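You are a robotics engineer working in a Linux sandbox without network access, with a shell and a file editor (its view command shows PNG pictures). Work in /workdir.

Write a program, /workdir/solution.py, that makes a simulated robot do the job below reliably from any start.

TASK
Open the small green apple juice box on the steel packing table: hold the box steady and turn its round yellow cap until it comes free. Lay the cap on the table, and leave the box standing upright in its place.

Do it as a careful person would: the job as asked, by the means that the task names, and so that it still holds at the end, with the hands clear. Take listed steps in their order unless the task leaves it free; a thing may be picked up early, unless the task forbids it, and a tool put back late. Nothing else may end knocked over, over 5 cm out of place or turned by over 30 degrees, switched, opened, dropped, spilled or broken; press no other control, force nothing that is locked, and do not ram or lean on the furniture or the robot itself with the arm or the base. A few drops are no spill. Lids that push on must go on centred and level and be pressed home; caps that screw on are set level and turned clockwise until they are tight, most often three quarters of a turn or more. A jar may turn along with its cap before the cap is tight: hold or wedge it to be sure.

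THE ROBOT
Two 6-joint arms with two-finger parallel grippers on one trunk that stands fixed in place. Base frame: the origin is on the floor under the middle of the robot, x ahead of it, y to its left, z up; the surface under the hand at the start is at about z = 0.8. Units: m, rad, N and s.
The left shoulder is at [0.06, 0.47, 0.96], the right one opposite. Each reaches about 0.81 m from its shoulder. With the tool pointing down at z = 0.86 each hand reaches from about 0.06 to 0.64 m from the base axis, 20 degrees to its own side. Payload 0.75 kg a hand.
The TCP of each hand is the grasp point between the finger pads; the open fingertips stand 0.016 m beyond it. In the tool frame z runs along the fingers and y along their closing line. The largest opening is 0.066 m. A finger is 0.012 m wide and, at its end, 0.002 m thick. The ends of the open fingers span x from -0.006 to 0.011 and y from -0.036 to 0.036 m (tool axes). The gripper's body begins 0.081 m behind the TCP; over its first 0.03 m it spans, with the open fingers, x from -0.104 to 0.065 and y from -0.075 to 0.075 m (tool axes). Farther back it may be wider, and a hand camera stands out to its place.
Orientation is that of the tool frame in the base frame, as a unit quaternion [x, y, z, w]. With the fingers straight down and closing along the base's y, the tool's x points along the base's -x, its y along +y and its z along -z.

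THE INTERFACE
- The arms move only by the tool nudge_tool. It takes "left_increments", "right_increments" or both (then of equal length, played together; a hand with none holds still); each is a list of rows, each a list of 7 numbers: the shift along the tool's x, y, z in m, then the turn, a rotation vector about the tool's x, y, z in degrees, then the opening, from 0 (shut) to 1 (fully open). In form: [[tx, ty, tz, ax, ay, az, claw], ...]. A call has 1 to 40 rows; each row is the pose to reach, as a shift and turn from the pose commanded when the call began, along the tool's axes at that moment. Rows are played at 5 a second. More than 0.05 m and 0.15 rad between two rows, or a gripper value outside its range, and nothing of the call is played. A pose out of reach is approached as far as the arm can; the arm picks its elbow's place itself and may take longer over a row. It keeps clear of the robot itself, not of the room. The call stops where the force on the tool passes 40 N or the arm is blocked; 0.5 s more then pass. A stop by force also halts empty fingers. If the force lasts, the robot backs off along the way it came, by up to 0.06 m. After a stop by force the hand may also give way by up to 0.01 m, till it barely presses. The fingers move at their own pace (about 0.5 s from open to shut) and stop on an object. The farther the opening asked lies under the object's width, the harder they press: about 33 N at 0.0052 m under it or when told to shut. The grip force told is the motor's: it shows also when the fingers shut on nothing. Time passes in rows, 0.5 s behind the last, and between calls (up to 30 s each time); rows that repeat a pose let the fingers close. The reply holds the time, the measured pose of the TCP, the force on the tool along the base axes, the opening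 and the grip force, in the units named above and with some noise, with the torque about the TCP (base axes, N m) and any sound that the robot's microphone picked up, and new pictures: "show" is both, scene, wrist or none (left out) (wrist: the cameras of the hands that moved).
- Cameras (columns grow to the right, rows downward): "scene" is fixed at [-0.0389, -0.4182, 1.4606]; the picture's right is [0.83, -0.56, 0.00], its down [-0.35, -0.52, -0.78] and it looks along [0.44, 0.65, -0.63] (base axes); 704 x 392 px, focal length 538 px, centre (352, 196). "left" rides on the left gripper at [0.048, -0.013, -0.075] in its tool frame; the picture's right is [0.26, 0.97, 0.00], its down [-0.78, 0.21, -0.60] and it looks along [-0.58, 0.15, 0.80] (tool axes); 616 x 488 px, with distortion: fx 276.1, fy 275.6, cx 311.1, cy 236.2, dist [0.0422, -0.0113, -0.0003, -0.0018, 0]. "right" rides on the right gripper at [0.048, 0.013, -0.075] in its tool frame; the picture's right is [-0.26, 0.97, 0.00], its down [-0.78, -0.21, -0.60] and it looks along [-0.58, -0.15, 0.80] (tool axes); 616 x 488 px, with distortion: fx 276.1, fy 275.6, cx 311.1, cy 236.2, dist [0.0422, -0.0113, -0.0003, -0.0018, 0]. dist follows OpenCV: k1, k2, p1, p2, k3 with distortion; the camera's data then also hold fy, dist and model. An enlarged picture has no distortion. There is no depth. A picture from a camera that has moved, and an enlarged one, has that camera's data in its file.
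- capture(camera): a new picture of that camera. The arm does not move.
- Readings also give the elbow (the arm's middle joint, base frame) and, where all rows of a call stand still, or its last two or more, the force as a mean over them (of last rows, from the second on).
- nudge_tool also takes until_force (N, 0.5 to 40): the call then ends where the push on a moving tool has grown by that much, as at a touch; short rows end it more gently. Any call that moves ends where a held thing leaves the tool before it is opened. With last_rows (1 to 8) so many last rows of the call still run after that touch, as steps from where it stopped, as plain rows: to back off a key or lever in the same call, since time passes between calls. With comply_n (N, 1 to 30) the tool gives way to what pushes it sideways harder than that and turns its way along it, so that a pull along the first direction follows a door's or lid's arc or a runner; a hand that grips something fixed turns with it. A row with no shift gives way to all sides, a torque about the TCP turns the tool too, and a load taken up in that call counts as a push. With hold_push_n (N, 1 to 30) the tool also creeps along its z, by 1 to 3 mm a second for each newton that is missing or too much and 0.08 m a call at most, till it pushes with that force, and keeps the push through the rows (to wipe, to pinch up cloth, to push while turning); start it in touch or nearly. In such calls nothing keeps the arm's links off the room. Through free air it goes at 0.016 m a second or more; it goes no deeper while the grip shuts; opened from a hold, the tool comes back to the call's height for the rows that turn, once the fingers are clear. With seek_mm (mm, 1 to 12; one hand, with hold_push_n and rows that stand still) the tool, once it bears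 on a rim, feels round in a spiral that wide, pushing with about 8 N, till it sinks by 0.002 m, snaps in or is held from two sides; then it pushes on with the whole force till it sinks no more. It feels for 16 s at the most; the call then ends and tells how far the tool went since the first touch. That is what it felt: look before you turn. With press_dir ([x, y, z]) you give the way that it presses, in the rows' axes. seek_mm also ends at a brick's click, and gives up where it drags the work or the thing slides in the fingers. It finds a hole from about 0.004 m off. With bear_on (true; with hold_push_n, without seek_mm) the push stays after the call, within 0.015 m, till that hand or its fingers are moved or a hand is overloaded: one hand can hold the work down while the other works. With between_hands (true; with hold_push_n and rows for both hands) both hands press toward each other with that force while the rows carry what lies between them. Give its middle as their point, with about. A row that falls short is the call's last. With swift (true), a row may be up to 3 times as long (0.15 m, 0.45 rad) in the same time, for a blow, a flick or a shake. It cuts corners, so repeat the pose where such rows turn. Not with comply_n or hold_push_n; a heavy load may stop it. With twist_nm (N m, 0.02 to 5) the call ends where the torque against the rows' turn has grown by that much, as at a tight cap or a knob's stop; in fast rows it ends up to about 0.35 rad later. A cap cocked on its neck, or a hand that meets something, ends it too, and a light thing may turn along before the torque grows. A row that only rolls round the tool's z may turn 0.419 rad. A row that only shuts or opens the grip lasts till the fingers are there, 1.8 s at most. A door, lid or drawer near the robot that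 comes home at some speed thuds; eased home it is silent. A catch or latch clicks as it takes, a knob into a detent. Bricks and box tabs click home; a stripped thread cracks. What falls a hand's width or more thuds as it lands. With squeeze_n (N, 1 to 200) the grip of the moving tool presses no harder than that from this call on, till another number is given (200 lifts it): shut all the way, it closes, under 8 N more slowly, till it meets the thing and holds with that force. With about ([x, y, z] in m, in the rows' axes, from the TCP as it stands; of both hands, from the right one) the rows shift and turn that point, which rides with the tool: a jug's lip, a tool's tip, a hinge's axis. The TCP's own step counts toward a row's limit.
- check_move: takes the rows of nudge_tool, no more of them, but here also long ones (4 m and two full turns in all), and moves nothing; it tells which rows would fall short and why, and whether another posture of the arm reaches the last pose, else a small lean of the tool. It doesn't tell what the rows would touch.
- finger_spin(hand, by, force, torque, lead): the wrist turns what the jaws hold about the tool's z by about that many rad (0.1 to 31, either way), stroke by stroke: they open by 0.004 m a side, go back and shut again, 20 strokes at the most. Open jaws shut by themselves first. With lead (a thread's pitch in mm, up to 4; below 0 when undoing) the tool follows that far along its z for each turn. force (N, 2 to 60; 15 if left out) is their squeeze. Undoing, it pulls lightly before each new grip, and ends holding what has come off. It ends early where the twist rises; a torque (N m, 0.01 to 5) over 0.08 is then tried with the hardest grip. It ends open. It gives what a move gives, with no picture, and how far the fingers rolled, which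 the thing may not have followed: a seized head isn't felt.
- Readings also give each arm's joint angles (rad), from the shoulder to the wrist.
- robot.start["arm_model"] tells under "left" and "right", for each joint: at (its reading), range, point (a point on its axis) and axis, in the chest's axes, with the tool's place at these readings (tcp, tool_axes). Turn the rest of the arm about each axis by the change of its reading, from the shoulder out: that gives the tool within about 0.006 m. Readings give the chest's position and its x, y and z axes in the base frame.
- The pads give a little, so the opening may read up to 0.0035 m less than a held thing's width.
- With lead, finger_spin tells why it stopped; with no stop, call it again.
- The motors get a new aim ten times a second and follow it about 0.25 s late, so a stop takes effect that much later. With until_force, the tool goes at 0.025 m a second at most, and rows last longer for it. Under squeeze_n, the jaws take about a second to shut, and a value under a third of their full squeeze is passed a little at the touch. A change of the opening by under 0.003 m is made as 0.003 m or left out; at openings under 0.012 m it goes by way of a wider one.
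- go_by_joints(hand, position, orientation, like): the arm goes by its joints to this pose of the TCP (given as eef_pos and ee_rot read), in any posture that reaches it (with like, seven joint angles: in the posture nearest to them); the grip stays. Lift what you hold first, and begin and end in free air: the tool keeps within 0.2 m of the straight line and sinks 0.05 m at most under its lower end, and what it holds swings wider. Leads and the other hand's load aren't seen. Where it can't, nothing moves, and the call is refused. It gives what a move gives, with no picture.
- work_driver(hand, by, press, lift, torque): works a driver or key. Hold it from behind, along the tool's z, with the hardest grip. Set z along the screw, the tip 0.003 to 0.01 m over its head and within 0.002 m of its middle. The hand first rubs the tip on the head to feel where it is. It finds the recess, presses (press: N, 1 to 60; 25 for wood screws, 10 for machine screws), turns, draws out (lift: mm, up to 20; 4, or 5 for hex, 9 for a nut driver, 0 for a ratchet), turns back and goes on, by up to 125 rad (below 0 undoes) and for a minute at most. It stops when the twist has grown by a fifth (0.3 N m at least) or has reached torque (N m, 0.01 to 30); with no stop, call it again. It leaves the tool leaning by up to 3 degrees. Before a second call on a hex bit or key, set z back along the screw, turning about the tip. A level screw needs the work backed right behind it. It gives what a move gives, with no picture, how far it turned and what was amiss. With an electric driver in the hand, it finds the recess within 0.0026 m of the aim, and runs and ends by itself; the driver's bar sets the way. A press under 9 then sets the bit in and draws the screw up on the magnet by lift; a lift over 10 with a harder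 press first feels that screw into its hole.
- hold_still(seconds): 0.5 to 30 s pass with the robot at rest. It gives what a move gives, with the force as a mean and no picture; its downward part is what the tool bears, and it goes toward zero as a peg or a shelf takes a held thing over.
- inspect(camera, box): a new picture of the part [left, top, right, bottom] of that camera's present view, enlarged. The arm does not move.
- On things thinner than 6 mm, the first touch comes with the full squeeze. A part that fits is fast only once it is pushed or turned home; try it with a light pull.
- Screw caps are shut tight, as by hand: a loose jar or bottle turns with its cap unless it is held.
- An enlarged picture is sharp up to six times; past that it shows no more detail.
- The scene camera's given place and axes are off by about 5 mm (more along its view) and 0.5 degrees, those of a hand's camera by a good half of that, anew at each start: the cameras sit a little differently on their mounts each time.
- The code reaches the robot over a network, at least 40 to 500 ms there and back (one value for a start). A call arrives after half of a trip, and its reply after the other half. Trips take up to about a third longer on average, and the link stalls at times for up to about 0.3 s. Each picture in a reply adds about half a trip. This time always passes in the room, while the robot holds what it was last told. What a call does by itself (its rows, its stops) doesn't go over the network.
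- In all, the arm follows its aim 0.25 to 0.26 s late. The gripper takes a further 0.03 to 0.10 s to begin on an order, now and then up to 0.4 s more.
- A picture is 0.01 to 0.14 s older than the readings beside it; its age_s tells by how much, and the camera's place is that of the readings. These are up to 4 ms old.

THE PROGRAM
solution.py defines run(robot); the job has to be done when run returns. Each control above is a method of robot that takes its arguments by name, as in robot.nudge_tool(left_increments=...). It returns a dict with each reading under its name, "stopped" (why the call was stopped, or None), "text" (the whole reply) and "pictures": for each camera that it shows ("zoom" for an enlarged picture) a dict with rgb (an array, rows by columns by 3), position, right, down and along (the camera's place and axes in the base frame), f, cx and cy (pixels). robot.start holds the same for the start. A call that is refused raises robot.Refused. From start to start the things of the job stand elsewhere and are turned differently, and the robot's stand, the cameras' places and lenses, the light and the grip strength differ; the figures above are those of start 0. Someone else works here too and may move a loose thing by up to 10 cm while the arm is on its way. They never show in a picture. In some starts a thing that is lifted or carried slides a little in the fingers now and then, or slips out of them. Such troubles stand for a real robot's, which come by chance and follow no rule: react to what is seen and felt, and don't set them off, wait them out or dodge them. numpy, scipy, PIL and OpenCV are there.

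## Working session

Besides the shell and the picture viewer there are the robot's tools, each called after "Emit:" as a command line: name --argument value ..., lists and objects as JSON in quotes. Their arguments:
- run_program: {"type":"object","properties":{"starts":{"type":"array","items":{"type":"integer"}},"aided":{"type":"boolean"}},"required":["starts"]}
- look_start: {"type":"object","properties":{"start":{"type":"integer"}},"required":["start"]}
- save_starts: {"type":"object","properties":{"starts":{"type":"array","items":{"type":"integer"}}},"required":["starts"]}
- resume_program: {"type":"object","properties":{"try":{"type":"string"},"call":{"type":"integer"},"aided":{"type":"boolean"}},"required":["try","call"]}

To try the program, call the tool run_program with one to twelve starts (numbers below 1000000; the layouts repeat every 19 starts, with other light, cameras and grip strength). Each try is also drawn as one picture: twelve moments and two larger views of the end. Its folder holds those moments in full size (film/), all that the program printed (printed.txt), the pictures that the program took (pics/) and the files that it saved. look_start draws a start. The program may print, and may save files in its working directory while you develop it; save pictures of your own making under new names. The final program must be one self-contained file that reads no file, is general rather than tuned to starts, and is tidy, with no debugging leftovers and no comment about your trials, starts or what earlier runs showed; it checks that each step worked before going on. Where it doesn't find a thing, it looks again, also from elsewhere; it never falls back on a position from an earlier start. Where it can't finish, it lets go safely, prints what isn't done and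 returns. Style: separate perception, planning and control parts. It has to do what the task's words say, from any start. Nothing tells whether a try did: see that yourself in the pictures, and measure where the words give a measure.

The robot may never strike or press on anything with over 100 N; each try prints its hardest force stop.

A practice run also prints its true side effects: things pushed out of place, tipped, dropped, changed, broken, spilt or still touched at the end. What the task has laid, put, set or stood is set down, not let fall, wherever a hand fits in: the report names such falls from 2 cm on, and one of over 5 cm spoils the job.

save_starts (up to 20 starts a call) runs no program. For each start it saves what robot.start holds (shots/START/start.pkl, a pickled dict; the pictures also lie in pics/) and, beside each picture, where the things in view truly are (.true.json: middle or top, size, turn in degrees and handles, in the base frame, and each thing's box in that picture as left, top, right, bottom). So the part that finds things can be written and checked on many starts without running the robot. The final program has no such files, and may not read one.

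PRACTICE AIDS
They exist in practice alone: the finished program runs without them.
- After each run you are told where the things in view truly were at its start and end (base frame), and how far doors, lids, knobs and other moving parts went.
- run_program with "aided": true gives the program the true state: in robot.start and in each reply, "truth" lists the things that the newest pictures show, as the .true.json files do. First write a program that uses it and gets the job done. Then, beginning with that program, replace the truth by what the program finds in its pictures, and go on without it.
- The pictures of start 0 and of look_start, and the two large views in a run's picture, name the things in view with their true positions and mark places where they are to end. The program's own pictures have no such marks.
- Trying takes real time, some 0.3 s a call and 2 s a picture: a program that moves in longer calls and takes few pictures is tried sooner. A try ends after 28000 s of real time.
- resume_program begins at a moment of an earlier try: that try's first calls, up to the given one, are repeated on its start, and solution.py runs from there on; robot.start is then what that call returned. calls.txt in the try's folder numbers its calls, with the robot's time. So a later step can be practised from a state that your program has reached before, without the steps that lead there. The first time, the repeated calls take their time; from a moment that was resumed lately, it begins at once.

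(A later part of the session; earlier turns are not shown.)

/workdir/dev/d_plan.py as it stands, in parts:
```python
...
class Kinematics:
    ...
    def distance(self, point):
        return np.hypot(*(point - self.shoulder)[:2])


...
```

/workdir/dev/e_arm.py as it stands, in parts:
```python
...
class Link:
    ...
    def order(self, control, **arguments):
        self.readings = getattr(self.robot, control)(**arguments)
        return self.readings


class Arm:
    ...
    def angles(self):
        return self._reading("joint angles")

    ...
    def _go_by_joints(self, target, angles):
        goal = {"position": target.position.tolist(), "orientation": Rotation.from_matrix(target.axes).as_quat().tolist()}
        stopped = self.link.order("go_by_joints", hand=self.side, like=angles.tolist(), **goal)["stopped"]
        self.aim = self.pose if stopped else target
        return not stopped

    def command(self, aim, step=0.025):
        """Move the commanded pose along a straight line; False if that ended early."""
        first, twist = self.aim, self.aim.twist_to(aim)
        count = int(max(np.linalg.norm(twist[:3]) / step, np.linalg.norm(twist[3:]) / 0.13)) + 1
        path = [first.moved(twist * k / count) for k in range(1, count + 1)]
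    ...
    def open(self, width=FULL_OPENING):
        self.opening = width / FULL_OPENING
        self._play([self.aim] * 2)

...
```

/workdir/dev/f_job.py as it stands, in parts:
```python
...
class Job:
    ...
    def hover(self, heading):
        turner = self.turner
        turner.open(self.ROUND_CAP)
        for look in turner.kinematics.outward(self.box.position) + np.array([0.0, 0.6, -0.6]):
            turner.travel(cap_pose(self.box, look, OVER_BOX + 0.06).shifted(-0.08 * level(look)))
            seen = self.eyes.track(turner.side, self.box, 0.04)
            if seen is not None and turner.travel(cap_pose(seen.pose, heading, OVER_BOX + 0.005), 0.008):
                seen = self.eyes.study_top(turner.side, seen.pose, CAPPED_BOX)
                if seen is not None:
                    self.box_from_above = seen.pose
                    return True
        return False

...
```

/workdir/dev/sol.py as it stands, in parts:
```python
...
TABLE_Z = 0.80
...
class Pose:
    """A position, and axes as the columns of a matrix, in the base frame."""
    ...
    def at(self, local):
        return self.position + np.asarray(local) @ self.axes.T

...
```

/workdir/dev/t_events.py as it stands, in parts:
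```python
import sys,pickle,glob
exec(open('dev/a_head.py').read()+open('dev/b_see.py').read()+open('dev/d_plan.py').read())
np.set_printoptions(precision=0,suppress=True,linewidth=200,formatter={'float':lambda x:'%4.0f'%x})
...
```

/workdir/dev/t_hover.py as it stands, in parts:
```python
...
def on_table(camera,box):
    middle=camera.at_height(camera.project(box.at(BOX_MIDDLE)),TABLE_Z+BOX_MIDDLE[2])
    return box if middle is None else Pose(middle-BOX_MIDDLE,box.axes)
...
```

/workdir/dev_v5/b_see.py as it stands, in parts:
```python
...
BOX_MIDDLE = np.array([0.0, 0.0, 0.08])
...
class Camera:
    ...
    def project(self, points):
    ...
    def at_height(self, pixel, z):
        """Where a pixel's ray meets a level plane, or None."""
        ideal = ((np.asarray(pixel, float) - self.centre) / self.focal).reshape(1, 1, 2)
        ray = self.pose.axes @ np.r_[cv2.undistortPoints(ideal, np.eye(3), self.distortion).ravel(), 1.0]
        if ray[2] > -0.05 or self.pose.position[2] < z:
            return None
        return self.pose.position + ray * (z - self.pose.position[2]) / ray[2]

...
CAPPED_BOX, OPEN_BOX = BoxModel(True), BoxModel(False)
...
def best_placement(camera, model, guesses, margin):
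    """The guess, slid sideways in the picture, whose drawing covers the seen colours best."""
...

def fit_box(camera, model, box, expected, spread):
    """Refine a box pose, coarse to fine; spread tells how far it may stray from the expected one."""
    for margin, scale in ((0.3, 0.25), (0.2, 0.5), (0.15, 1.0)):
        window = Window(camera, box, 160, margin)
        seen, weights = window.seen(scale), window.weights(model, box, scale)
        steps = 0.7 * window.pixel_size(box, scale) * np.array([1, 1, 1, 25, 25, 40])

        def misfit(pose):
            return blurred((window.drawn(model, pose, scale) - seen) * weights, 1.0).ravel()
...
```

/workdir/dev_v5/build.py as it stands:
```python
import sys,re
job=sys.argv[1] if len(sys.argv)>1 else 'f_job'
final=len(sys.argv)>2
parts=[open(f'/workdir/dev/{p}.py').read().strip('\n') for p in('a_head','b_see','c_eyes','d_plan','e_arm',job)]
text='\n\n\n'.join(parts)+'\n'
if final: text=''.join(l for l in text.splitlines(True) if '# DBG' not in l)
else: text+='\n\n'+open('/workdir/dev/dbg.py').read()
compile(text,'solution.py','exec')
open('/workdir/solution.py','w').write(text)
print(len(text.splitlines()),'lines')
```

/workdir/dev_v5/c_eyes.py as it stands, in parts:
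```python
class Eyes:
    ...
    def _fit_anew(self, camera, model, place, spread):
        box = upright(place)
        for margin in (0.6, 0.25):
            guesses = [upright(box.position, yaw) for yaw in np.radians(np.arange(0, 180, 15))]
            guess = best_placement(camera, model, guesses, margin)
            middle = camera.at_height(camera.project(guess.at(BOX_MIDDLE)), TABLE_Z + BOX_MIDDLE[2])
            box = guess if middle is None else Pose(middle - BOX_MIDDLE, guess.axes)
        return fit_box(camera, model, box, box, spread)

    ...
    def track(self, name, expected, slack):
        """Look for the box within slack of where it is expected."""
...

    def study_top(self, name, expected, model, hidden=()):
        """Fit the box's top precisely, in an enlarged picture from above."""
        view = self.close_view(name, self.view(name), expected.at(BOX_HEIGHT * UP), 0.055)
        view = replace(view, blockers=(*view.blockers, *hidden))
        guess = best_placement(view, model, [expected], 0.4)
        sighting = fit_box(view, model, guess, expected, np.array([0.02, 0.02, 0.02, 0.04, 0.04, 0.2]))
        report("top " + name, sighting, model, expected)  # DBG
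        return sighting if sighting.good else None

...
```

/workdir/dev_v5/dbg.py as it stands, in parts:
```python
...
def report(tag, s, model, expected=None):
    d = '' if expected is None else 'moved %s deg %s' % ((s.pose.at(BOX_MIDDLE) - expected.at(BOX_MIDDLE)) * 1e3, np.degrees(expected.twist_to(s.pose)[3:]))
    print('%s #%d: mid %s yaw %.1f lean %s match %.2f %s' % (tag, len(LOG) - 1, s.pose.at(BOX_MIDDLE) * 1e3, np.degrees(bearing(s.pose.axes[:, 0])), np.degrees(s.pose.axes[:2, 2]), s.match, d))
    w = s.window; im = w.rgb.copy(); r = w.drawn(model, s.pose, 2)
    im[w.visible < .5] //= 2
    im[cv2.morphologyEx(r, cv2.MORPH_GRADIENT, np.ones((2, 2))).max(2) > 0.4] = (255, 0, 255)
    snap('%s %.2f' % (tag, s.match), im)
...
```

```bash
cd /workdir; cp -r dev dev_v6; python3 - <<'E'
import re
def sub(f,a,b):
    s=open(f).read(); assert s.count(a)==1,(f,a,s.count(a)); open(f,'w').write(s.replace(a,b))
sub('dev/b_see.py','''def fit_box(camera, model, box, expected, spread):''','''def on_table(camera, box):
    """An upright box, slid along the line of sight until it stands on the table."""
    middle = camera.at_height(camera.project(box.at(BOX_MIDDLE)), TABLE_Z + BOX_MIDDLE[2])
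    return box if middle is None else Pose(middle - BOX_MIDDLE, box.axes)


def fit_box(camera, model, box, expected, spread):''')
sub('dev/c_eyes.py','''            guess = best_placement(camera, model, guesses, margin)
            middle = camera.at_height(camera.project(guess.at(BOX_MIDDLE)), TABLE_Z + BOX_MIDDLE[2])
            box = guess if middle is None else Pose(middle - BOX_MIDDLE, guess.axes)
''','''            box = on_table(camera, best_placement(camera, model, guesses, margin))
''')
sub('dev/c_eyes.py','''    def study_top(self''','''    def spot(self, name, expected):
        """Roughly place the box from above; a hand may hide much of it, so the table gives its distance."""
        view = self.view(name)
        guess = on_table(view, best_placement(view, CAPPED_BOX, [expected], 0.8))
        sighting = fit_box(view, CAPPED_BOX, guess, guess, self.ON_TABLE)
        report("spot " + name, sighting, CAPPED_BOX, expected)  # DBG
        return sighting if sighting.good else None

    def study_top(self''')
sub('dev/f_job.py','self.eyes.track(turner.side, self.box, 0.04)','self.eyes.spot(turner.side, self.box)')
sub('dev/e_arm.py','''        goal = {"position": target.position.tolist(), "orientation": Rotation.from_matrix(target.axes).as_quat().tolist()}
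        stopped = self.link.order("go_by_joints", hand=self.side, like=angles.tolist(), **goal)["stopped"]
''','''        stopped = self.link.order(
            "go_by_joints",
            hand=self.side,
            position=target.position.tolist(),
            orientation=Rotation.from_matrix(target.axes).as_quat().tolist(),
            like=angles.tolist(),
        )["stopped"]
''')
E
python3 dev/build.py; cat dev/t_sum.py; cat dev/dbg.py | head -120
```

```text
1407 lines
import sys,pickle,glob,re,numpy as np
for d in sorted(glob.glob('runs/%s_*'%sys.argv[1]),key=lambda x:int(x.split('start')[1])):
    try: L=pickle.load(open(d+'/log.pkl','rb'))
    except Exception as e: print(d,e); continue
    B=[];C=[]
    for n,k,r in L:
        t=[x for x in r.get('truth',[]) if x['name']=='juice box' and x['centre'][0]<.8]
        if t: B.append(t[0]['centre']+[t[0].get('yaw',0),t[0].get('tilt',0)])
    txt=open(d+'/debug.txt').read()
    F=max(np.linalg.norm(r[s+'_wrist_force']) for n,k,r in L if 'left_eef_pos' in r for s in('left','right'))
    line='%s calls %d Fmax %.0f stops %d'%(d[5:],len(L),F,txt.count('stopped in'))
    if B:
        B=np.array(B,float); line+=' box max shift %.0f lift %.0f tilt %.0f yaw %.0f'%(1e3*np.linalg.norm(B[:,:2]-B[0,:2],axis=1).max(),1e3*(B[:,2]-B[0,2]).max(),B[:,4].max(),abs((B[:,3]-B[0,3]+180)%360-180).max())
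    line+=' grips %d pulls %s'%(txt.count('cap in hand'),[[round(float(v)) for v in m] for m in re.findall(r'pull (\S+) (\S+)',txt)])
    line+=' minmatch %.2f'%min(float(m) for m in re.findall(r'match (\d\.\d+)',txt))
    print(line,'|',txt.strip().split('\n')[-1][:40])
import pickle, time as _time
np.set_printoptions(precision=1, suppress=True, linewidth=220)
LOG = []
import builtins
_out = open('debug.txt', 'w')
def print(*a, **k):
    builtins.print(*a, file=_out, flush=True)
    if a and isinstance(a[0], str) and a[0].startswith(('Done', 'Not done', 'Note')): builtins.print(*a)
SHOTS = []
class Spy:
    def __init__(s, robot):
        s.r = robot; s.start = robot.start; s.Refused = robot.Refused; LOG.append(('start', {}, robot.start)); s.show_truth(robot.start)
    def show_truth(s, rep):
        t = [x for x in rep.get('truth', []) if x['name'] in ('juice box', 'lid') and x['centre'][0] < 0.8]
        line = ' '.join('%s %s yaw %s tilt %s' % (x['name'], x['centre'], x.get('yaw'), x.get('tilt')) for x in t)
        if t and line != getattr(s, 'line', None): print('      TRUTH', line); s.line = line
    def __getattr__(s, name):
        def call(**kw):
            rep = getattr(s.r, name)(**kw); LOG.append((name, kw, rep))
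            if 'left_eef_pos' in rep:
                h = kw.get('hand') or ('left' if 'left_increments' in kw else 'right')
                opts = {k: v for k, v in kw.items() if not k.endswith('increments') and k not in ('hand', 'position', 'orientation', 'like')}
                rows = kw.get(h + '_increments', [])
                extra = [l for l in rep['text'].split('\n') if 'joints allow' not in l and not l.startswith(('stops so far', 'time', 'left_', 'right_', 'chest', 'truth'))]
                print('   #%d t%.1f %s %s n%d %s p%s F%s M%s w%.1f g%.0f q6 %.2f %s' % (len(LOG) - 1, rep['time'], name[:5], h[0], len(rows), opts or '', np.array(rep[h + '_eef_pos']) * 1e3, np.array(rep[h + '_wrist_force']), rep[h + '_moment'], rep[h + '_gripper_width'] * 1e3, rep[h + '_grip_force'], rep[h + '_joint angles'][6], ' | '.join(extra)[:400]))
            s.show_truth(rep)
            return rep
        return call
def snap(tag, im):
    im = cv2.resize(im, None, fx=260 / im.shape[0], fy=260 / im.shape[0], interpolation=cv2.INTER_AREA)[:, :400].copy()
    cv2.putText(im, '%d %s' % (len(LOG) - 1, tag), (2, 12), cv2.FONT_HERSHEY_SIMPLEX, 0.42, (255, 0, 255), 1); SHOTS.append(im)
def report(tag, s, model, expected=None):
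    d = '' if expected is None else 'moved %s deg %s' % ((s.pose.at(BOX_MIDDLE) - expected.at(BOX_MIDDLE)) * 1e3, np.degrees(expected.twist_to(s.pose)[3:]))
    print('%s #%d: mid %s yaw %.1f lean %s match %.2f %s' % (tag, len(LOG) - 1, s.pose.at(BOX_MIDDLE) * 1e3, np.degrees(bearing(s.pose.axes[:, 0])), np.degrees(s.pose.axes[:2, 2]), s.match, d))
    w = s.window; im = w.rgb.copy(); r = w.drawn(model, s.pose, 2)
    im[w.visible < .5] //= 2
    im[cv2.morphologyEx(r, cv2.MORPH_GRADIENT, np.ones((2, 2))).max(2) > 0.4] = (255, 0, 255)
    snap('%s %.2f' % (tag, s.match), im)
def finish():
    pickle.dump(LOG, open('log.pkl', 'wb'))
    rows = [[]]
    for im in SHOTS:
        if sum(i.shape[1] for i in rows[-1]) + im.shape[1] > 1500: rows.append([])
        rows[-1].append(im[:260])
    if SHOTS:
        m = np.zeros((260 * len(rows), 1500, 3), np.uint8)
        for k, r in enumerate(rows):
            x = np.hstack(r); m[260 * k:260 * k + x.shape[0], :x.shape[1]] = x
        cv2.imwrite('sheet.png', m[..., ::-1])
_run = run
def run(robot):
    try: _run(Spy(robot))
    finally: finish()
```

Emit:
run_program --starts '[600076,600057,600033,600031,600012,600036,600090,600091,600092,600093]' --aided true

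```text
start 600076: the program ran to its end; ended at 102 s after 95 calls; force stops 0; side effects: none; picture: runs/053_start600076/film.png
truly, at the start (base frame, m): juice box middle [0.39, -0.03, 0.859], turned -54.0 degrees; lid middle [0.39, -0.03, 0.916], turned -54.0 degrees; rubber stamp middle [0.51, 0.17, 0.839], turned -90.0 degrees; packing slip middle [0.52, 0.07, 0.8], turned -90.0 degrees; tare key middle [0.517, 0.27, 0.841], slid to -0.0 (shut 0.0, open 0.002); void slip middle [0.51, -0.07, 0.8], its own corners [[0.468, -0.01, 0.8], [0.477, -0.135, 0.8], [0.552, -0.13, 0.8], [0.543, -0.005, 0.8]], 100% lying open; label roll middle [0.58, -0.05, 0.838], turned -90.0 degrees; marker pen middle [0.472, 0.35, 0.809], turned -90.0 degrees; print key middle [0.677, 0.055, 0.89], slid to -0.0 (shut 0.0, open 0.002); nut bag middle [0.6, -0.23, 0.815]; label printer middle [0.727, 0.09, 0.844], turned -90.0 degrees
truly, at the end (base frame, m): juice box middle [0.389, -0.029, 0.859], turned -54.0 degrees; lid middle [0.346, -0.177, 0.805], turned 145.0 degrees; rubber stamp middle [0.51, 0.17, 0.839], turned -90.0 degrees; packing slip middle [0.52, 0.07, 0.8], turned -90.0 degrees; tare key middle [0.517, 0.27, 0.841], slid to -0.0 (shut 0.0, open 0.002); void slip middle [0.51, -0.07, 0.8], its own corners [[0.468, -0.01, 0.8], [0.477, -0.135, 0.8], [0.552, -0.13, 0.8], [0.543, -0.005, 0.8]], 100% lying open; label roll middle [0.58, -0.05, 0.838], turned -90.0 degrees; marker pen middle [0.472, 0.35, 0.809], turned -90.0 degrees; print key middle [0.677, 0.055, 0.89], slid to -0.0 (shut 0.0, open 0.002); nut bag middle [0.6, -0.23, 0.815]; label printer middle [0.727, 0.09, 0.844], turned -90.0 degrees
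truly, parts that move: tare key slides from 0 (shut) to 2 (open) mm: -0 at the start, -0 to -0 on the way, -0 at the end; print key slides from 0 (shut) to 2 (open) mm: -0 at the start, -0 to -0 on the way, -0 at the end; printer lid turns from 0 (shut) to 100 (open) degrees: -0 at the start, -0 to -0 on the way, -0 at the end; tape gun roller turns from 0 (shut) to 360 (open) degrees: 0 at the start, 0 to 0 on the way, 0 at the end; tape gun roll turns from 0 (shut) to 360 (open) degrees: -0 at the start, -0 to -0 on the way, -0 at the end
Done: the box stands open in its place and its cap lies on the table.

start 600057: the program ran to its end; ended at 109 s after 93 calls; force stops 0; side effects: none; picture: runs/053_start600057/film.png
truly, at the start (base frame, m): juice box middle [0.39, -0.03, 0.859], turned -54.0 degrees; lid middle [0.39, -0.03, 0.916], turned -54.0 degrees; void slip middle [0.51, -0.07, 0.8], its own corners [[0.468, -0.01, 0.8], [0.477, -0.135, 0.8], [0.552, -0.13, 0.8], [0.543, -0.005, 0.8]], 100% lying open; label roll middle [0.58, -0.05, 0.838], turned -90.0 degrees; nut bag middle [0.6, -0.23, 0.815]; rubber stamp middle [0.51, 0.17, 0.839], turned -90.0 degrees; packing slip middle [0.52, 0.07, 0.8], turned -90.0 degrees; tare key middle [0.517, 0.27, 0.841], slid to -0.0 (shut 0.0, open 0.002); marker pen middle [0.472, 0.35, 0.809], turned -90.0 degrees; print key middle [0.677, 0.055, 0.89], slid to -0.0 (shut 0.0, open 0.002); ink pad middle [0.715, -0.085, 0.808], turned -90.0 degrees
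truly, at the end (base frame, m): juice box middle [0.391, -0.034, 0.859], turned -57.0 degrees; lid middle [0.35, -0.173, 0.805], turned 147.0 degrees; void slip middle [0.51, -0.07, 0.8], its own corners [[0.468, -0.01, 0.8], [0.477, -0.135, 0.8], [0.552, -0.13, 0.8], [0.543, -0.005, 0.8]], 100% lying open; label roll middle [0.58, -0.05, 0.838], turned -90.0 degrees; rubber stamp middle [0.51, 0.17, 0.839], turned -90.0 degrees; nut bag middle [0.6, -0.23, 0.815]; packing slip middle [0.52, 0.07, 0.8], turned -90.0 degrees; tare key middle [0.517, 0.27, 0.841], slid to -0.0 (shut 0.0, open 0.002); marker pen middle [0.472, 0.35, 0.809], turned -90.0 degrees; print key middle [0.677, 0.055, 0.89], slid to -0.0 (shut 0.0, open 0.002); ink pad middle [0.715, -0.085, 0.808], turned -90.0 degrees
truly, parts that move: tare key slides from 0 (shut) to 2 (open) mm: -0 at the start, -0 to -0 on the way, -0 at the end; print key slides from 0 (shut) to 2 (open) mm: -0 at the start, -0 to -0 on the way, -0 at the end; printer lid turns from 0 (shut) to 100 (open) degrees: -0 at the start, -0 to -0 on the way, -0 at the end; tape gun roller turns from 0 (shut) to 360 (open) degrees: 0 at the start, 0 to 0 on the way, 0 at the end; tape gun roll turns from 0 (shut) to 360 (open) degrees: -0 at the start, -0 to -0 on the way, -0 at the end
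Done: the box stands open in its place and its cap lies on the table.

start 600033: the program ran to its end; ended at 115 s after 92 calls; force stops 0; side effects: none; picture: runs/053_start600033/film.png
truly, at the start (base frame, m): juice box middle [0.338, -0.115, 0.859], turned -137.0 degrees; lid middle [0.338, -0.115, 0.916], turned -137.0 degrees; rubber stamp middle [0.51, 0.07, 0.839], turned -90.0 degrees; packing slip middle [0.52, -0.03, 0.8], turned -90.0 degrees; tare key middle [0.517, 0.17, 0.841], slid to -0.0 (shut 0.0, open 0.002); void slip middle [0.51, -0.17, 0.8], its own corners [[0.468, -0.11, 0.8], [0.477, -0.235, 0.8], [0.552, -0.23, 0.8], [0.543, -0.105, 0.8]], 100% lying open; label roll middle [0.58, -0.15, 0.838], turned -90.0 degrees; marker pen middle [0.472, 0.25, 0.809], turned -90.0 degrees; print key middle [0.677, -0.045, 0.89], slid to -0.0 (shut 0.0, open 0.002); label printer middle [0.727, -0.01, 0.844], turned -90.0 degrees; nut bag middle [0.6, -0.33, 0.815]; parcel scale middle [0.638, 0.25, 0.826], turned -90.0 degrees; printer lid middle [0.763, -0.01, 0.903], turned to -0.0 degrees (shut 0.0, open 100.0); label roll middle [0.762, -0.01, 0.847], turned -90.0 degrees
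truly, at the end (base frame, m): juice box middle [0.34, -0.118, 0.859], turned -139.0 degrees; rubber stamp middle [0.51, 0.07, 0.839], turned -90.0 degrees; packing slip middle [0.52, -0.03, 0.8], turned -90.0 degrees; lid middle [0.351, -0.246, 0.805], turned 67.0 degrees; void slip middle [0.51, -0.17, 0.8], its own corners [[0.468, -0.11, 0.8], [0.477, -0.235, 0.8], [0.552, -0.23, 0.8], [0.543, -0.105, 0.8]], 100% lying open; label roll middle [0.58, -0.15, 0.838], turned -90.0 degrees; print key middle [0.677, -0.045, 0.89], slid to -0.0 (shut 0.0, open 0.002); label printer middle [0.727, -0.01, 0.844], turned -90.0 degrees; nut bag middle [0.6, -0.33, 0.815]; parcel scale middle [0.638, 0.25, 0.826], turned -90.0 degrees; printer lid middle [0.763, -0.01, 0.903], turned to -0.0 degrees (shut 0.0, open 100.0); label roll middle [0.762, -0.01, 0.847], turned -90.0 degrees; ink pad middle [0.715, -0.185, 0.808], turned -90.0 degrees
truly, parts that move: tare key slides from 0 (shut) to 2 (open) mm: -0 at the start, -0 to -0 on the way, -0 at the end; print key slides from 0 (shut) to 2 (open) mm: -0 at the start, -0 to -0 on the way, -0 at the end; printer lid turns from 0 (shut) to 100 (open) degrees: -0 at the start, -0 to -0 on the way, -0 at the end; tape gun roller turns from 0 (shut) to 360 (open) degrees: 0 at the start, 0 to 0 on the way, 0 at the end
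Done: the box stands open in its place and its cap lies on the table.

start 600031: the program ran to its end; ended at 110 s after 95 calls; force stops 0; side effects: none; picture: runs/053_start600031/film.png
truly, at the start (base frame, m): juice box middle [0.429, -0.131, 0.859], turned -53.0 degrees; lid middle [0.429, -0.131, 0.916], turned -53.0 degrees; rubber stamp middle [0.51, 0.07, 0.839], turned -90.0 degrees; tare key middle [0.517, 0.17, 0.841], slid to -0.0 (shut 0.0, open 0.002); packing slip middle [0.52, -0.03, 0.8], turned -90.0 degrees; marker pen middle [0.472, 0.25, 0.809], turned -90.0 degrees; void slip middle [0.51, -0.17, 0.8], its own corners [[0.468, -0.11, 0.8], [0.477, -0.235, 0.8], [0.552, -0.23, 0.8], [0.543, -0.105, 0.8]], 100% lying open; label roll middle [0.58, -0.15, 0.838], turned -90.0 degrees; print key middle [0.677, -0.045, 0.89], slid to -0.0 (shut 0.0, open 0.002); parcel scale middle [0.638, 0.25, 0.826], turned -90.0 degrees; label printer middle [0.727, -0.01, 0.844], turned -90.0 degrees; nut bag middle [0.6, -0.33, 0.815]; printer lid middle [0.763, -0.01, 0.903], turned to -0.0 degrees (shut 0.0, open 100.0); label roll middle [0.762, -0.01, 0.847], turned -90.0 degrees
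truly, at the end (base frame, m): juice box middle [0.435, -0.135, 0.859], turned -53.0 degrees; rubber stamp middle [0.51, 0.07, 0.839], turned -90.0 degrees; tare key middle [0.517, 0.17, 0.841], slid to -0.0 (shut 0.0, open 0.002); packing slip middle [0.52, -0.03, 0.8], turned -90.0 degrees; marker pen middle [0.472, 0.25, 0.809], turned -90.0 degrees; lid middle [0.353, -0.272, 0.805], turned 156.0 degrees; void slip middle [0.51, -0.17, 0.8], its own corners [[0.468, -0.11, 0.8], [0.477, -0.235, 0.8], [0.552, -0.23, 0.8], [0.543, -0.105, 0.8]], 100% lying open; label roll middle [0.58, -0.15, 0.838], turned -90.0 degrees; print key middle [0.677, -0.045, 0.89], slid to -0.0 (shut 0.0, open 0.002); parcel scale middle [0.638, 0.25, 0.826], turned -90.0 degrees; label printer middle [0.727, -0.01, 0.844], turned -90.0 degrees; nut bag middle [0.6, -0.33, 0.815]; printer lid middle [0.763, -0.01, 0.903], turned to -0.0 degrees (shut 0.0, open 100.0); label roll middle [0.762, -0.01, 0.847], turned -90.0 degrees
truly, parts that move: tare key slides from 0 (shut) to 2 (open) mm: -0 at the start, -0 to -0 on the way, -0 at the end; print key slides from 0 (shut) to 2 (open) mm: -0 at the start, -0 to -0 on the way, -0 at the end; printer lid turns from 0 (shut) to 100 (open) degrees: -0 at the start, -0 to -0 on the way, -0 at the end; sealer arm turns from -22 (shut) to 1 (open) degrees: -22 at the start, -22 to -22 on the way, -22 at the end; tape gun roller turns from 0 (shut) to 360 (open) degrees: 0 at the start, 0 to 0 on the way, 0 at the end; tape gun roll turns from 0 (shut) to 360 (open) degrees: -0 at the start, -0 to -0 on the way, -0 at the end
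Done: the box stands open in its place and its cap lies on the table.

start 600012: the program ran to its end; ended at 106 s after 92 calls; force stops 0; side effects: none; picture: runs/053_start600012/film.png
truly, at the start (base frame, m): juice box middle [0.429, -0.131, 0.859], turned -52.0 degrees; lid middle [0.429, -0.131, 0.916], turned -52.0 degrees; rubber stamp middle [0.51, 0.07, 0.839], turned -90.0 degrees; tare key middle [0.517, 0.17, 0.841], slid to -0.0 (shut 0.0, open 0.002); packing slip middle [0.52, -0.03, 0.8], turned -90.0 degrees; marker pen middle [0.472, 0.25, 0.809], turned -90.0 degrees; void slip middle [0.51, -0.17, 0.8], its own corners [[0.468, -0.11, 0.8], [0.477, -0.235, 0.8], [0.552, -0.23, 0.8], [0.543, -0.105, 0.8]], 100% lying open; label roll middle [0.58, -0.15, 0.838], turned -90.0 degrees; print key middle [0.677, -0.045, 0.89], slid to -0.0 (shut 0.0, open 0.002); parcel scale middle [0.638, 0.25, 0.826], turned -90.0 degrees; label printer middle [0.727, -0.01, 0.844], turned -90.0 degrees; printer lid middle [0.763, -0.01, 0.903], turned to -0.0 degrees (shut 0.0, open 100.0); label roll middle [0.762, -0.01, 0.847], turned -90.0 degrees
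truly, at the end (base frame, m): juice box middle [0.434, -0.133, 0.859], turned -54.0 degrees; rubber stamp middle [0.51, 0.07, 0.839], turned -90.0 degrees; tare key middle [0.517, 0.17, 0.841], slid to -0.0 (shut 0.0, open 0.002); packing slip middle [0.52, -0.03, 0.8], turned -90.0 degrees; marker pen middle [0.472, 0.25, 0.809], turned -90.0 degrees; void slip middle [0.51, -0.17, 0.8], its own corners [[0.468, -0.11, 0.8], [0.477, -0.235, 0.8], [0.552, -0.23, 0.8], [0.543, -0.105, 0.8]], 100% lying open; label roll middle [0.58, -0.15, 0.838], turned -90.0 degrees; lid middle [0.352, -0.272, 0.805], turned 156.0 degrees; print key middle [0.677, -0.045, 0.89], slid to -0.0 (shut 0.0, open 0.002); parcel scale middle [0.638, 0.25, 0.826], turned -90.0 degrees; label printer middle [0.727, -0.01, 0.844], turned -90.0 degrees; printer lid middle [0.763, -0.01, 0.903], turned to -0.0 degrees (shut 0.0, open 100.0); label roll middle [0.762, -0.01, 0.847], turned -90.0 degrees
truly, parts that move: tare key slides from 0 (shut) to 2 (open) mm: -0 at the start, -0 to -0 on the way, -0 at the end; print key slides from 0 (shut) to 2 (open) mm: -0 at the start, -0 to -0 on the way, -0 at the end; printer lid turns from 0 (shut) to 100 (open) degrees: -0 at the start, -0 to -0 on the way, -0 at the end; sealer arm turns from -22 (shut) to 1 (open) degrees: -22 at the start, -22 to -22 on the way, -22 at the end; tape gun roller turns from 0 (shut) to 360 (open) degrees: 0 at the start, 0 to 0 on the way, 0 at the end; tape gun roll turns from 0 (shut) to 360 (open) degrees: -0 at the start, -0 to -0 on the way, -0 at the end
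Done: the box stands open in its place and its cap lies on the table.

start 600036: the program ran to its end; ended at 112 s after 86 calls; force stops 0; side effects: none; picture: runs/053_start600036/film.png
truly, at the start (base frame, m): juice box middle [0.333, -0.132, 0.859], turned 176.0 degrees; lid middle [0.333, -0.132, 0.916], turned 176.0 degrees; rubber stamp middle [0.51, 0.07, 0.839], turned -90.0 degrees; packing slip middle [0.52, -0.03, 0.8], turned -90.0 degrees; tare key middle [0.517, 0.17, 0.841], slid to -0.0 (shut 0.0, open 0.002); void slip middle [0.51, -0.17, 0.8], its own corners [[0.468, -0.11, 0.8], [0.477, -0.235, 0.8], [0.552, -0.23, 0.8], [0.543, -0.105, 0.8]], 100% lying open; marker pen middle [0.472, 0.25, 0.809], turned -90.0 degrees; label roll middle [0.58, -0.15, 0.838], turned -90.0 degrees; print key middle [0.677, -0.045, 0.89], slid to -0.0 (shut 0.0, open 0.002); nut bag middle [0.6, -0.33, 0.815]
truly, at the end (base frame, m): juice box middle [0.335, -0.134, 0.859], turned 174.0 degrees; rubber stamp middle [0.51, 0.07, 0.839], turned -90.0 degrees; packing slip middle [0.52, -0.03, 0.8], turned -90.0 degrees; lid middle [0.346, -0.278, 0.805], turned 53.0 degrees; tare key middle [0.517, 0.17, 0.841], slid to -0.0 (shut 0.0, open 0.002); void slip middle [0.51, -0.17, 0.8], its own corners [[0.468, -0.11, 0.8], [0.477, -0.235, 0.8], [0.552, -0.23, 0.8], [0.543, -0.105, 0.8]], 100% lying open; marker pen middle [0.472, 0.25, 0.809], turned -90.0 degrees; label roll middle [0.58, -0.15, 0.838], turned -90.0 degrees; print key middle [0.677, -0.045, 0.89], slid to -0.0 (shut 0.0, open 0.002); nut bag middle [0.6, -0.33, 0.815]; label printer middle [0.727, -0.01, 0.844], turned -90.0 degrees
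truly, parts that move: tare key slides from 0 (shut) to 2 (open) mm: -0 at the start, -0 to -0 on the way, -0 at the end; print key slides from 0 (shut) to 2 (open) mm: -0 at the start, -0 to -0 on the way, -0 at the end; printer lid turns from 0 (shut) to 100 (open) degrees: -0 at the start, -0 to -0 on the way, -0 at the end; tape gun roller turns from 0 (shut) to 360 (open) degrees: 0 at the start, 0 to 0 on the way, 0 at the end; tape gun roll turns from 0 (shut) to 360 (open) degrees: -0 at the start, -0 to -0 on the way, -0 at the end
Done: the box stands open in its place and its cap lies on the table.

start 600090: the program ran to its end; ended at 137 s after 88 calls; force stops 0; side effects: none; picture: runs/053_start600090/film.png
truly, at the start (base frame, m): juice box middle [0.338, -0.115, 0.859], turned -137.0 degrees; lid middle [0.338, -0.115, 0.916], turned -137.0 degrees; rubber stamp middle [0.51, 0.07, 0.839], turned -90.0 degrees; packing slip middle [0.52, -0.03, 0.8], turned -90.0 degrees; tare key middle [0.517, 0.17, 0.841], slid to -0.0 (shut 0.0, open 0.002); void slip middle [0.51, -0.17, 0.8], its own corners [[0.468, -0.11, 0.8], [0.477, -0.235, 0.8], [0.552, -0.23, 0.8], [0.543, -0.105, 0.8]], 100% lying open; nut bag middle [0.6, -0.33, 0.815]; label roll middle [0.58, -0.15, 0.838], turned -90.0 degrees; marker pen middle [0.472, 0.25, 0.809], turned -90.0 degrees; print key middle [0.677, -0.045, 0.89], slid to -0.0 (shut 0.0, open 0.002); tape gun roll middle [0.575, -0.64, 0.888], turned to -0.0 degrees (shut 0.0, open 360.0); sealer arm middle [0.78, -0.428, 0.917], turned to -22.0 degrees (shut -22.0, open 1.0); tape gun roller middle [0.518, -0.64, 0.812], turned to 0.0 degrees (shut 0.0, open 360.0); ink pad middle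 [0.715, -0.185, 0.808], turned -90.0 degrees
truly, at the end (base frame, m): juice box middle [0.339, -0.118, 0.859], turned -140.0 degrees; rubber stamp middle [0.51, 0.07, 0.839], turned -90.0 degrees; lid middle [0.391, -0.247, 0.805], turned 55.0 degrees; packing slip middle [0.52, -0.03, 0.8], turned -90.0 degrees; tare key middle [0.517, 0.17, 0.841], slid to -0.0 (shut 0.0, open 0.002); void slip middle [0.51, -0.17, 0.8], its own corners [[0.468, -0.11, 0.8], [0.477, -0.235, 0.8], [0.552, -0.23, 0.8], [0.543, -0.105, 0.8]], 100% lying open; nut bag middle [0.6, -0.33, 0.815]; label roll middle [0.58, -0.15, 0.838], turned -90.0 degrees; marker pen middle [0.472, 0.25, 0.809], turned -90.0 degrees; print key middle [0.677, -0.045, 0.89], slid to -0.0 (shut 0.0, open 0.002); tape gun roll middle [0.575, -0.64, 0.888], turned to -0.0 degrees (shut 0.0, open 360.0); sealer arm middle [0.78, -0.428, 0.917], turned to -22.0 degrees (shut -22.0, open 1.0)
truly, parts that move: tare key slides from 0 (shut) to 2 (open) mm: -0 at the start, -0 to -0 on the way, -0 at the end; print key slides from 0 (shut) to 2 (open) mm: -0 at the start, -0 to -0 on the way, -0 at the end; tape gun roll turns from 0 (shut) to 360 (open) degrees: -0 at the start, -0 to -0 on the way, -0 at the end; sealer arm turns from -22 (shut) to 1 (open) degrees: -22 at the start, -22 to -22 on the way, -22 at the end; tape gun roller turns from 0 (shut) to 360 (open) degrees: 0 at the start, 0 to 0 on the way, 0 at the end; printer lid turns from 0 (shut) to 100 (open) degrees: -0 at the start, -0 to -0 on the way, -0 at the end
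Done: the box stands open in its place and its cap lies on the table.

start 600091: the program ran to its end; ended at 127 s after 85 calls; force stops 0; side effects: none; picture: runs/053_start600091/film.png
truly, at the start (base frame, m): juice box middle [0.37, -0.074, 0.859], turned -5.0 degrees; lid middle [0.37, -0.074, 0.916], turned -5.0 degrees; rubber stamp middle [0.51, 0.07, 0.839], turned -90.0 degrees; tare key middle [0.517, 0.17, 0.841], slid to -0.0 (shut 0.0, open 0.002); marker pen middle [0.472, 0.25, 0.809], turned -90.0 degrees; void slip middle [0.51, -0.17, 0.8], its own corners [[0.468, -0.11, 0.8], [0.477, -0.235, 0.8], [0.552, -0.23, 0.8], [0.543, -0.105, 0.8]], 100% lying open; packing slip middle [0.52, -0.03, 0.8], turned -90.0 degrees; label roll middle [0.58, -0.15, 0.838], turned -90.0 degrees; nut bag middle [0.6, -0.33, 0.815]; parcel scale middle [0.638, 0.25, 0.826], turned -90.0 degrees; print key middle [0.677, -0.045, 0.89], slid to -0.0 (shut 0.0, open 0.002); ink pad middle [0.715, -0.185, 0.808], turned -90.0 degrees; label printer middle [0.727, -0.01, 0.844], turned -90.0 degrees
truly, at the end (base frame, m): juice box middle [0.374, -0.077, 0.859], turned -6.0 degrees; rubber stamp middle [0.51, 0.07, 0.839], turned -90.0 degrees; tare key middle [0.517, 0.17, 0.841], slid to -0.0 (shut 0.0, open 0.002); lid middle [0.348, -0.196, 0.805], turned -125.0 degrees; marker pen middle [0.472, 0.25, 0.809], turned -90.0 degrees; packing slip middle [0.52, -0.03, 0.8], turned -90.0 degrees; void slip middle [0.51, -0.17, 0.8], its own corners [[0.468, -0.11, 0.8], [0.477, -0.235, 0.8], [0.552, -0.23, 0.8], [0.543, -0.105, 0.8]], 100% lying open; label roll middle [0.58, -0.15, 0.838], turned -90.0 degrees; nut bag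 middle [0.6, -0.33, 0.815]; parcel scale middle [0.638, 0.25, 0.826], turned -90.0 degrees; print key middle [0.677, -0.045, 0.89], slid to -0.0 (shut 0.0, open 0.002); label printer middle [0.727, -0.01, 0.844], turned -90.0 degrees; ink pad middle [0.715, -0.185, 0.808], turned -90.0 degrees
truly, parts that move: tare key slides from 0 (shut) to 2 (open) mm: -0 at the start, -0 to -0 on the way, -0 at the end; print key slides from 0 (shut) to 2 (open) mm: -0 at the start, -0 to -0 on the way, -0 at the end; printer lid turns from 0 (shut) to 100 (open) degrees: -0 at the start, -0 to -0 on the way, -0 at the end
Done: the box stands open in its place and its cap lies on the table.

start 600092: the program ran to its end; ended at 123 s after 92 calls; force stops 0; side effects: none; picture: runs/053_start600092/film.png
truly, at the start (base frame, m): juice box middle [0.445, -0.107, 0.859], turned 45.0 degrees; lid middle [0.445, -0.107, 0.916], turned 45.0 degrees; void slip middle [0.56, -0.12, 0.8], its own corners [[0.518, -0.06, 0.8], [0.527, -0.185, 0.8], [0.602, -0.18, 0.8], [0.593, -0.055, 0.8]], 100% lying open; rubber stamp middle [0.56, 0.12, 0.839], turned -90.0 degrees; nut bag middle [0.65, -0.28, 0.815]; tare key middle [0.567, 0.22, 0.841], slid to -0.0 (shut 0.0, open 0.002); packing slip middle [0.57, 0.02, 0.8], turned -90.0 degrees; label roll middle [0.63, -0.1, 0.838], turned -90.0 degrees; marker pen middle [0.522, 0.3, 0.809], turned -90.0 degrees; tape gun roll middle [0.625, -0.59, 0.888], turned to -0.0 degrees (shut 0.0, open 360.0)
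truly, at the end (base frame, m): juice box middle [0.446, -0.11, 0.859], turned 43.0 degrees; lid middle [0.351, -0.244, 0.805], turned -114.0 degrees; void slip middle [0.56, -0.12, 0.8], its own corners [[0.518, -0.06, 0.8], [0.527, -0.185, 0.8], [0.602, -0.18, 0.8], [0.593, -0.055, 0.8]], 100% lying open; rubber stamp middle [0.56, 0.12, 0.839], turned -90.0 degrees; nut bag middle [0.65, -0.28, 0.815]; tare key middle [0.567, 0.22, 0.841], slid to -0.0 (shut 0.0, open 0.002); packing slip middle [0.57, 0.02, 0.8], turned -90.0 degrees; label roll middle [0.63, -0.1, 0.838], turned -90.0 degrees; marker pen middle [0.522, 0.3, 0.809], turned -90.0 degrees; tape gun roll middle [0.625, -0.59, 0.888], turned to -0.0 degrees (shut 0.0, open 360.0)
truly, parts that move: tare key slides from 0 (shut) to 2 (open) mm: -0 at the start, -0 to -0 on the way, -0 at the end; tape gun roll turns from 0 (shut) to 360 (open) degrees: -0 at the start, -0 to -0 on the way, -0 at the end; print key slides from 0 (shut) to 2 (open) mm: -0 at the start, -0 to -0 on the way, -0 at the end; tape gun roller turns from 0 (shut) to 360 (open) degrees: 0 at the start, 0 to 0 on the way, 0 at the end; printer lid turns from 0 (shut) to 100 (open) degrees: -0 at the start, -0 to -0 on the way, -0 at the end
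Done: the box stands open in its place and its cap lies on the table.

start 600093: the program ran to its end; ended at 95 s after 84 calls; force stops 0; side effects: none; picture: runs/053_start600093/film.png
truly, at the start (base frame, m): juice box middle [0.333, -0.132, 0.859], turned 176.0 degrees; lid middle [0.333, -0.132, 0.916], turned 176.0 degrees; rubber stamp middle [0.51, 0.07, 0.839], turned -90.0 degrees; packing slip middle [0.52, -0.03, 0.8], turned -90.0 degrees; tare key middle [0.517, 0.17, 0.841], slid to -0.0 (shut 0.0, open 0.002); void slip middle [0.51, -0.17, 0.8], its own corners [[0.468, -0.11, 0.8], [0.477, -0.235, 0.8], [0.552, -0.23, 0.8], [0.543, -0.105, 0.8]], 100% lying open; marker pen middle [0.472, 0.25, 0.809], turned -90.0 degrees; label roll middle [0.58, -0.15, 0.838], turned -90.0 degrees; print key middle [0.677, -0.045, 0.89], slid to -0.0 (shut 0.0, open 0.002); nut bag middle [0.6, -0.33, 0.815]; tape gun roll middle [0.575, -0.64, 0.888], turned to -0.0 degrees (shut 0.0, open 360.0)
truly, at the end (base frame, m): juice box middle [0.34, -0.138, 0.859], turned 176.0 degrees; rubber stamp middle [0.51, 0.07, 0.839], turned -90.0 degrees; packing slip middle [0.52, -0.03, 0.8], turned -90.0 degrees; lid middle [0.347, -0.286, 0.805], turned 59.0 degrees; void slip middle [0.51, -0.17, 0.8], its own corners [[0.468, -0.11, 0.8], [0.477, -0.235, 0.8], [0.552, -0.23, 0.8], [0.543, -0.105, 0.8]], 100% lying open; label roll middle [0.58, -0.15, 0.838], turned -90.0 degrees; nut bag middle [0.6, -0.33, 0.815]; tape gun roll middle [0.575, -0.64, 0.888], turned to -0.0 degrees (shut 0.0, open 360.0)
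truly, parts that move: tare key slides from 0 (shut) to 2 (open) mm: -0 at the start, -0 to -0 on the way, -0 at the end; print key slides from 0 (shut) to 2 (open) mm: -0 at the start, -0 to -0 on the way, -0 at the end; tape gun roll turns from 0 (shut) to 360 (open) degrees: -0 at the start, -0 to -0 on the way, -0 at the end; printer lid turns from 0 (shut) to 100 (open) degrees: -0 at the start, -0 to -0 on the way, -0 at the end; tape gun roller turns from 0 (shut) to 360 (open) degrees: 0 at the start, 0 to 0 on the way, 0 at the end
Done: the box stands open in its place and its cap lies on the table.
```

```bash
cd /workdir; python3 dev/t_sum.py 053; for d in runs/053_*; do echo $d; grep -A8 '^spot' $d/debug.txt | grep -E '^(spot|top)' | head -2; done
```

```text
053_start600012 calls 93 Fmax 32 stops 0 box max shift 6 lift 0 tilt 1 yaw 2 grips 3 pulls [[9, 0], [21, 0], [32, 0]] minmatch 0.86 | Done: the box stands open in its place a
053_start600031 calls 96 Fmax 27 stops 0 box max shift 7 lift 0 tilt 2 yaw 1 grips 3 pulls [[11, 0], [20, 0], [31, 0]] minmatch 0.82 | Done: the box stands open in its place a
053_start600033 calls 93 Fmax 23 stops 0 box max shift 4 lift 1 tilt 2 yaw 2 grips 3 pulls [[10, 0], [17, 0], [34, 0]] minmatch 0.88 | Done: the box stands open in its place a
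053_start600036 calls 87 Fmax 34 stops 0 box max shift 4 lift 0 tilt 1 yaw 2 grips 3 pulls [[8, 0], [22, 0], [32, 0]] minmatch 0.47 | Done: the box stands open in its place a
053_start600057 calls 94 Fmax 31 stops 0 box max shift 4 lift 0 tilt 1 yaw 3 grips 3 pulls [[11, 0], [22, 0], [35, 0]] minmatch 0.82 | Done: the box stands open in its place a
053_start600076 calls 96 Fmax 33 stops 0 box max shift 22 lift 1 tilt 2 yaw 1 grips 3 pulls [[9, 0], [23, 0], [31, 0]] minmatch 0.78 | Done: the box stands open in its place a
053_start600090 calls 89 Fmax 31 stops 0 box max shift 5 lift 1 tilt 2 yaw 3 grips 3 pulls [[9, 0], [16, 0], [33, 0]] minmatch 0.81 | Done: the box stands open in its place a
053_start600091 calls 86 Fmax 22 stops 0 box max shift 5 lift 0 tilt 1 yaw 1 grips 3 pulls [[8, 0], [22, 0], [28, 0]] minmatch 0.90 | Done: the box stands open in its place a
053_start600092 calls 93 Fmax 30 stops 0 box max shift 5 lift 1 tilt 3 yaw 2 grips 3 pulls [[11, 0], [21, 0], [34, 0]] minmatch 0.81 | Done: the box stands open in its place a
053_start600093 calls 85 Fmax 28 stops 0 box max shift 9 lift 1 tilt 2 yaw 1 grips 3 pulls [[7, 0], [20, 0], [33, 0]] minmatch 0.55 | Done: the box stands open in its place a
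runs/053_start600012
spot right #19: mid [ 440.4 -133.2  879.9] yaw 129.7 lean [-0.1 -0.1] match 0.86 moved [25.3 -2.2 -0.1] deg [ 0.1 -0.1  0.8]
top right #22: mid [ 435.9 -128.5  877.1] yaw 124.2 lean [-2.8  0.2] match 0.99 moved [-4.5  4.7 -2.7] deg [-0.1 -2.8 -5.4]
runs/053_start600031
spot right #20: mid [ 441.6 -135.   879.9] yaw 131.5 lean [-0. -0.] match 0.82 moved [16.8 -6.  -0.1] deg [ 0.  -0.   3.4]
top right #23: mid [ 437.4 -131.7  878.9] yaw 125.6 lean [-1.5  2.4] match 0.99 moved [-4.2  3.3 -1. ] deg [-2.3 -1.6 -5.9]
runs/053_start600033
spot right #19: mid [ 343.9 -119.4  879.9] yaw 43.4 lean [0. 0.] match 0.88 moved [ 12.5 -10.8  -0.1] deg [-0.   0.  -2.1]
top right #22: mid [ 343.2 -120.6  880. ] yaw 44.8 lean [0.2 0.4] match 0.99 moved [-0.7 -1.2  0.1] deg [-0.4  0.2  1.4]
runs/053_start600036
spot right #19: mid [ 344.  -139.5  880. ] yaw 3.2 lean [-0.  0.] match 0.96 moved [ 5.9 -2.4 -0. ] deg [-0. -0.  5.]
top right #22: mid [ 344.2 -137.4  874.5] yaw -3.3 lean [-5.2  1.6] match 0.99 moved [ 0.2  2.1 -5.4] deg [-1.3 -5.3 -6.5]
runs/053_start600057
spot right #20: mid [393.1 -44.1 879.9] yaw 121.9 lean [-0. -0.] match 0.82 moved [ 7.2 -4.6 -0.1] deg [ 0.  -0.  -3.8]
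top right #23: mid [391.7 -37.7 880.2] yaw 119.7 lean [ 2.1 -1.3] match 0.98 moved [-1.4  6.3  0.4] deg [ 1.3  2.1 -2.2]
runs/053_start600076
spot right #21: mid [383.5 -61.6 879.9] yaw 128.9 lean [-0. -0.] match 0.78 moved [  2.7 -15.8  -0.1] deg [ 0. -0.  0.]
top right #24: mid [383.8 -55.3 878.5] yaw 123.1 lean [ 2.4 -0.3] match 0.97 moved [ 0.3  6.3 -1.4] deg [ 0.1  2.4 -5.8]
runs/053_start600090
spot right #19: mid [ 344.5 -121.5  879.9] yaw 43.4 lean [0. 0.] match 0.93 moved [  3.7 -10.5  -0.1] deg [-0.   0.  -0.3]
top right #22: mid [ 343.6 -120.8  880. ] yaw 43.6 lean [ 0.6 -0. ] match 1.00 moved [-0.9  0.7  0.1] deg [0.  0.6 0.2]
runs/053_start600091
spot right #19: mid [372.6 -84.6 880. ] yaw 3.7 lean [0. 0.] match 0.97 moved [ -5.8 -23.4  -0. ] deg [-0.   0.   7.6]
top right #22: mid [373.8 -84.7 879.9] yaw -2.5 lean [1.9 1. ] match 0.99 moved [ 1.2 -0.1 -0.1] deg [-1.1  1.9 -6.3]
runs/053_start600092
spot right #21: mid [ 442.2 -110.6  879.9] yaw 45.5 lean [ 0. -0.] match 0.96 moved [ 4.8 -2.1 -0.1] deg [ 0.  0. -0.]
top right #24: mid [ 445.  -113.8  880.9] yaw 48.0 lean [4.9 0.8] match 0.99 moved [ 2.8 -3.3  1. ] deg [-0.7  4.9  2.4]
runs/053_start600093
spot right #20: mid [ 346.6 -141.   880. ] yaw 14.0 lean [0. 0.] match 0.94 moved [11.7  2.8 -0. ] deg [-0.   0.  16.6]
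top right #23: mid [ 347.3 -139.1  874.6] yaw -0.1 lean [-3.2  1. ] match 0.99 moved [ 0.7  1.9 -5.4] deg [ -0.6  -3.3 -14.2]
```

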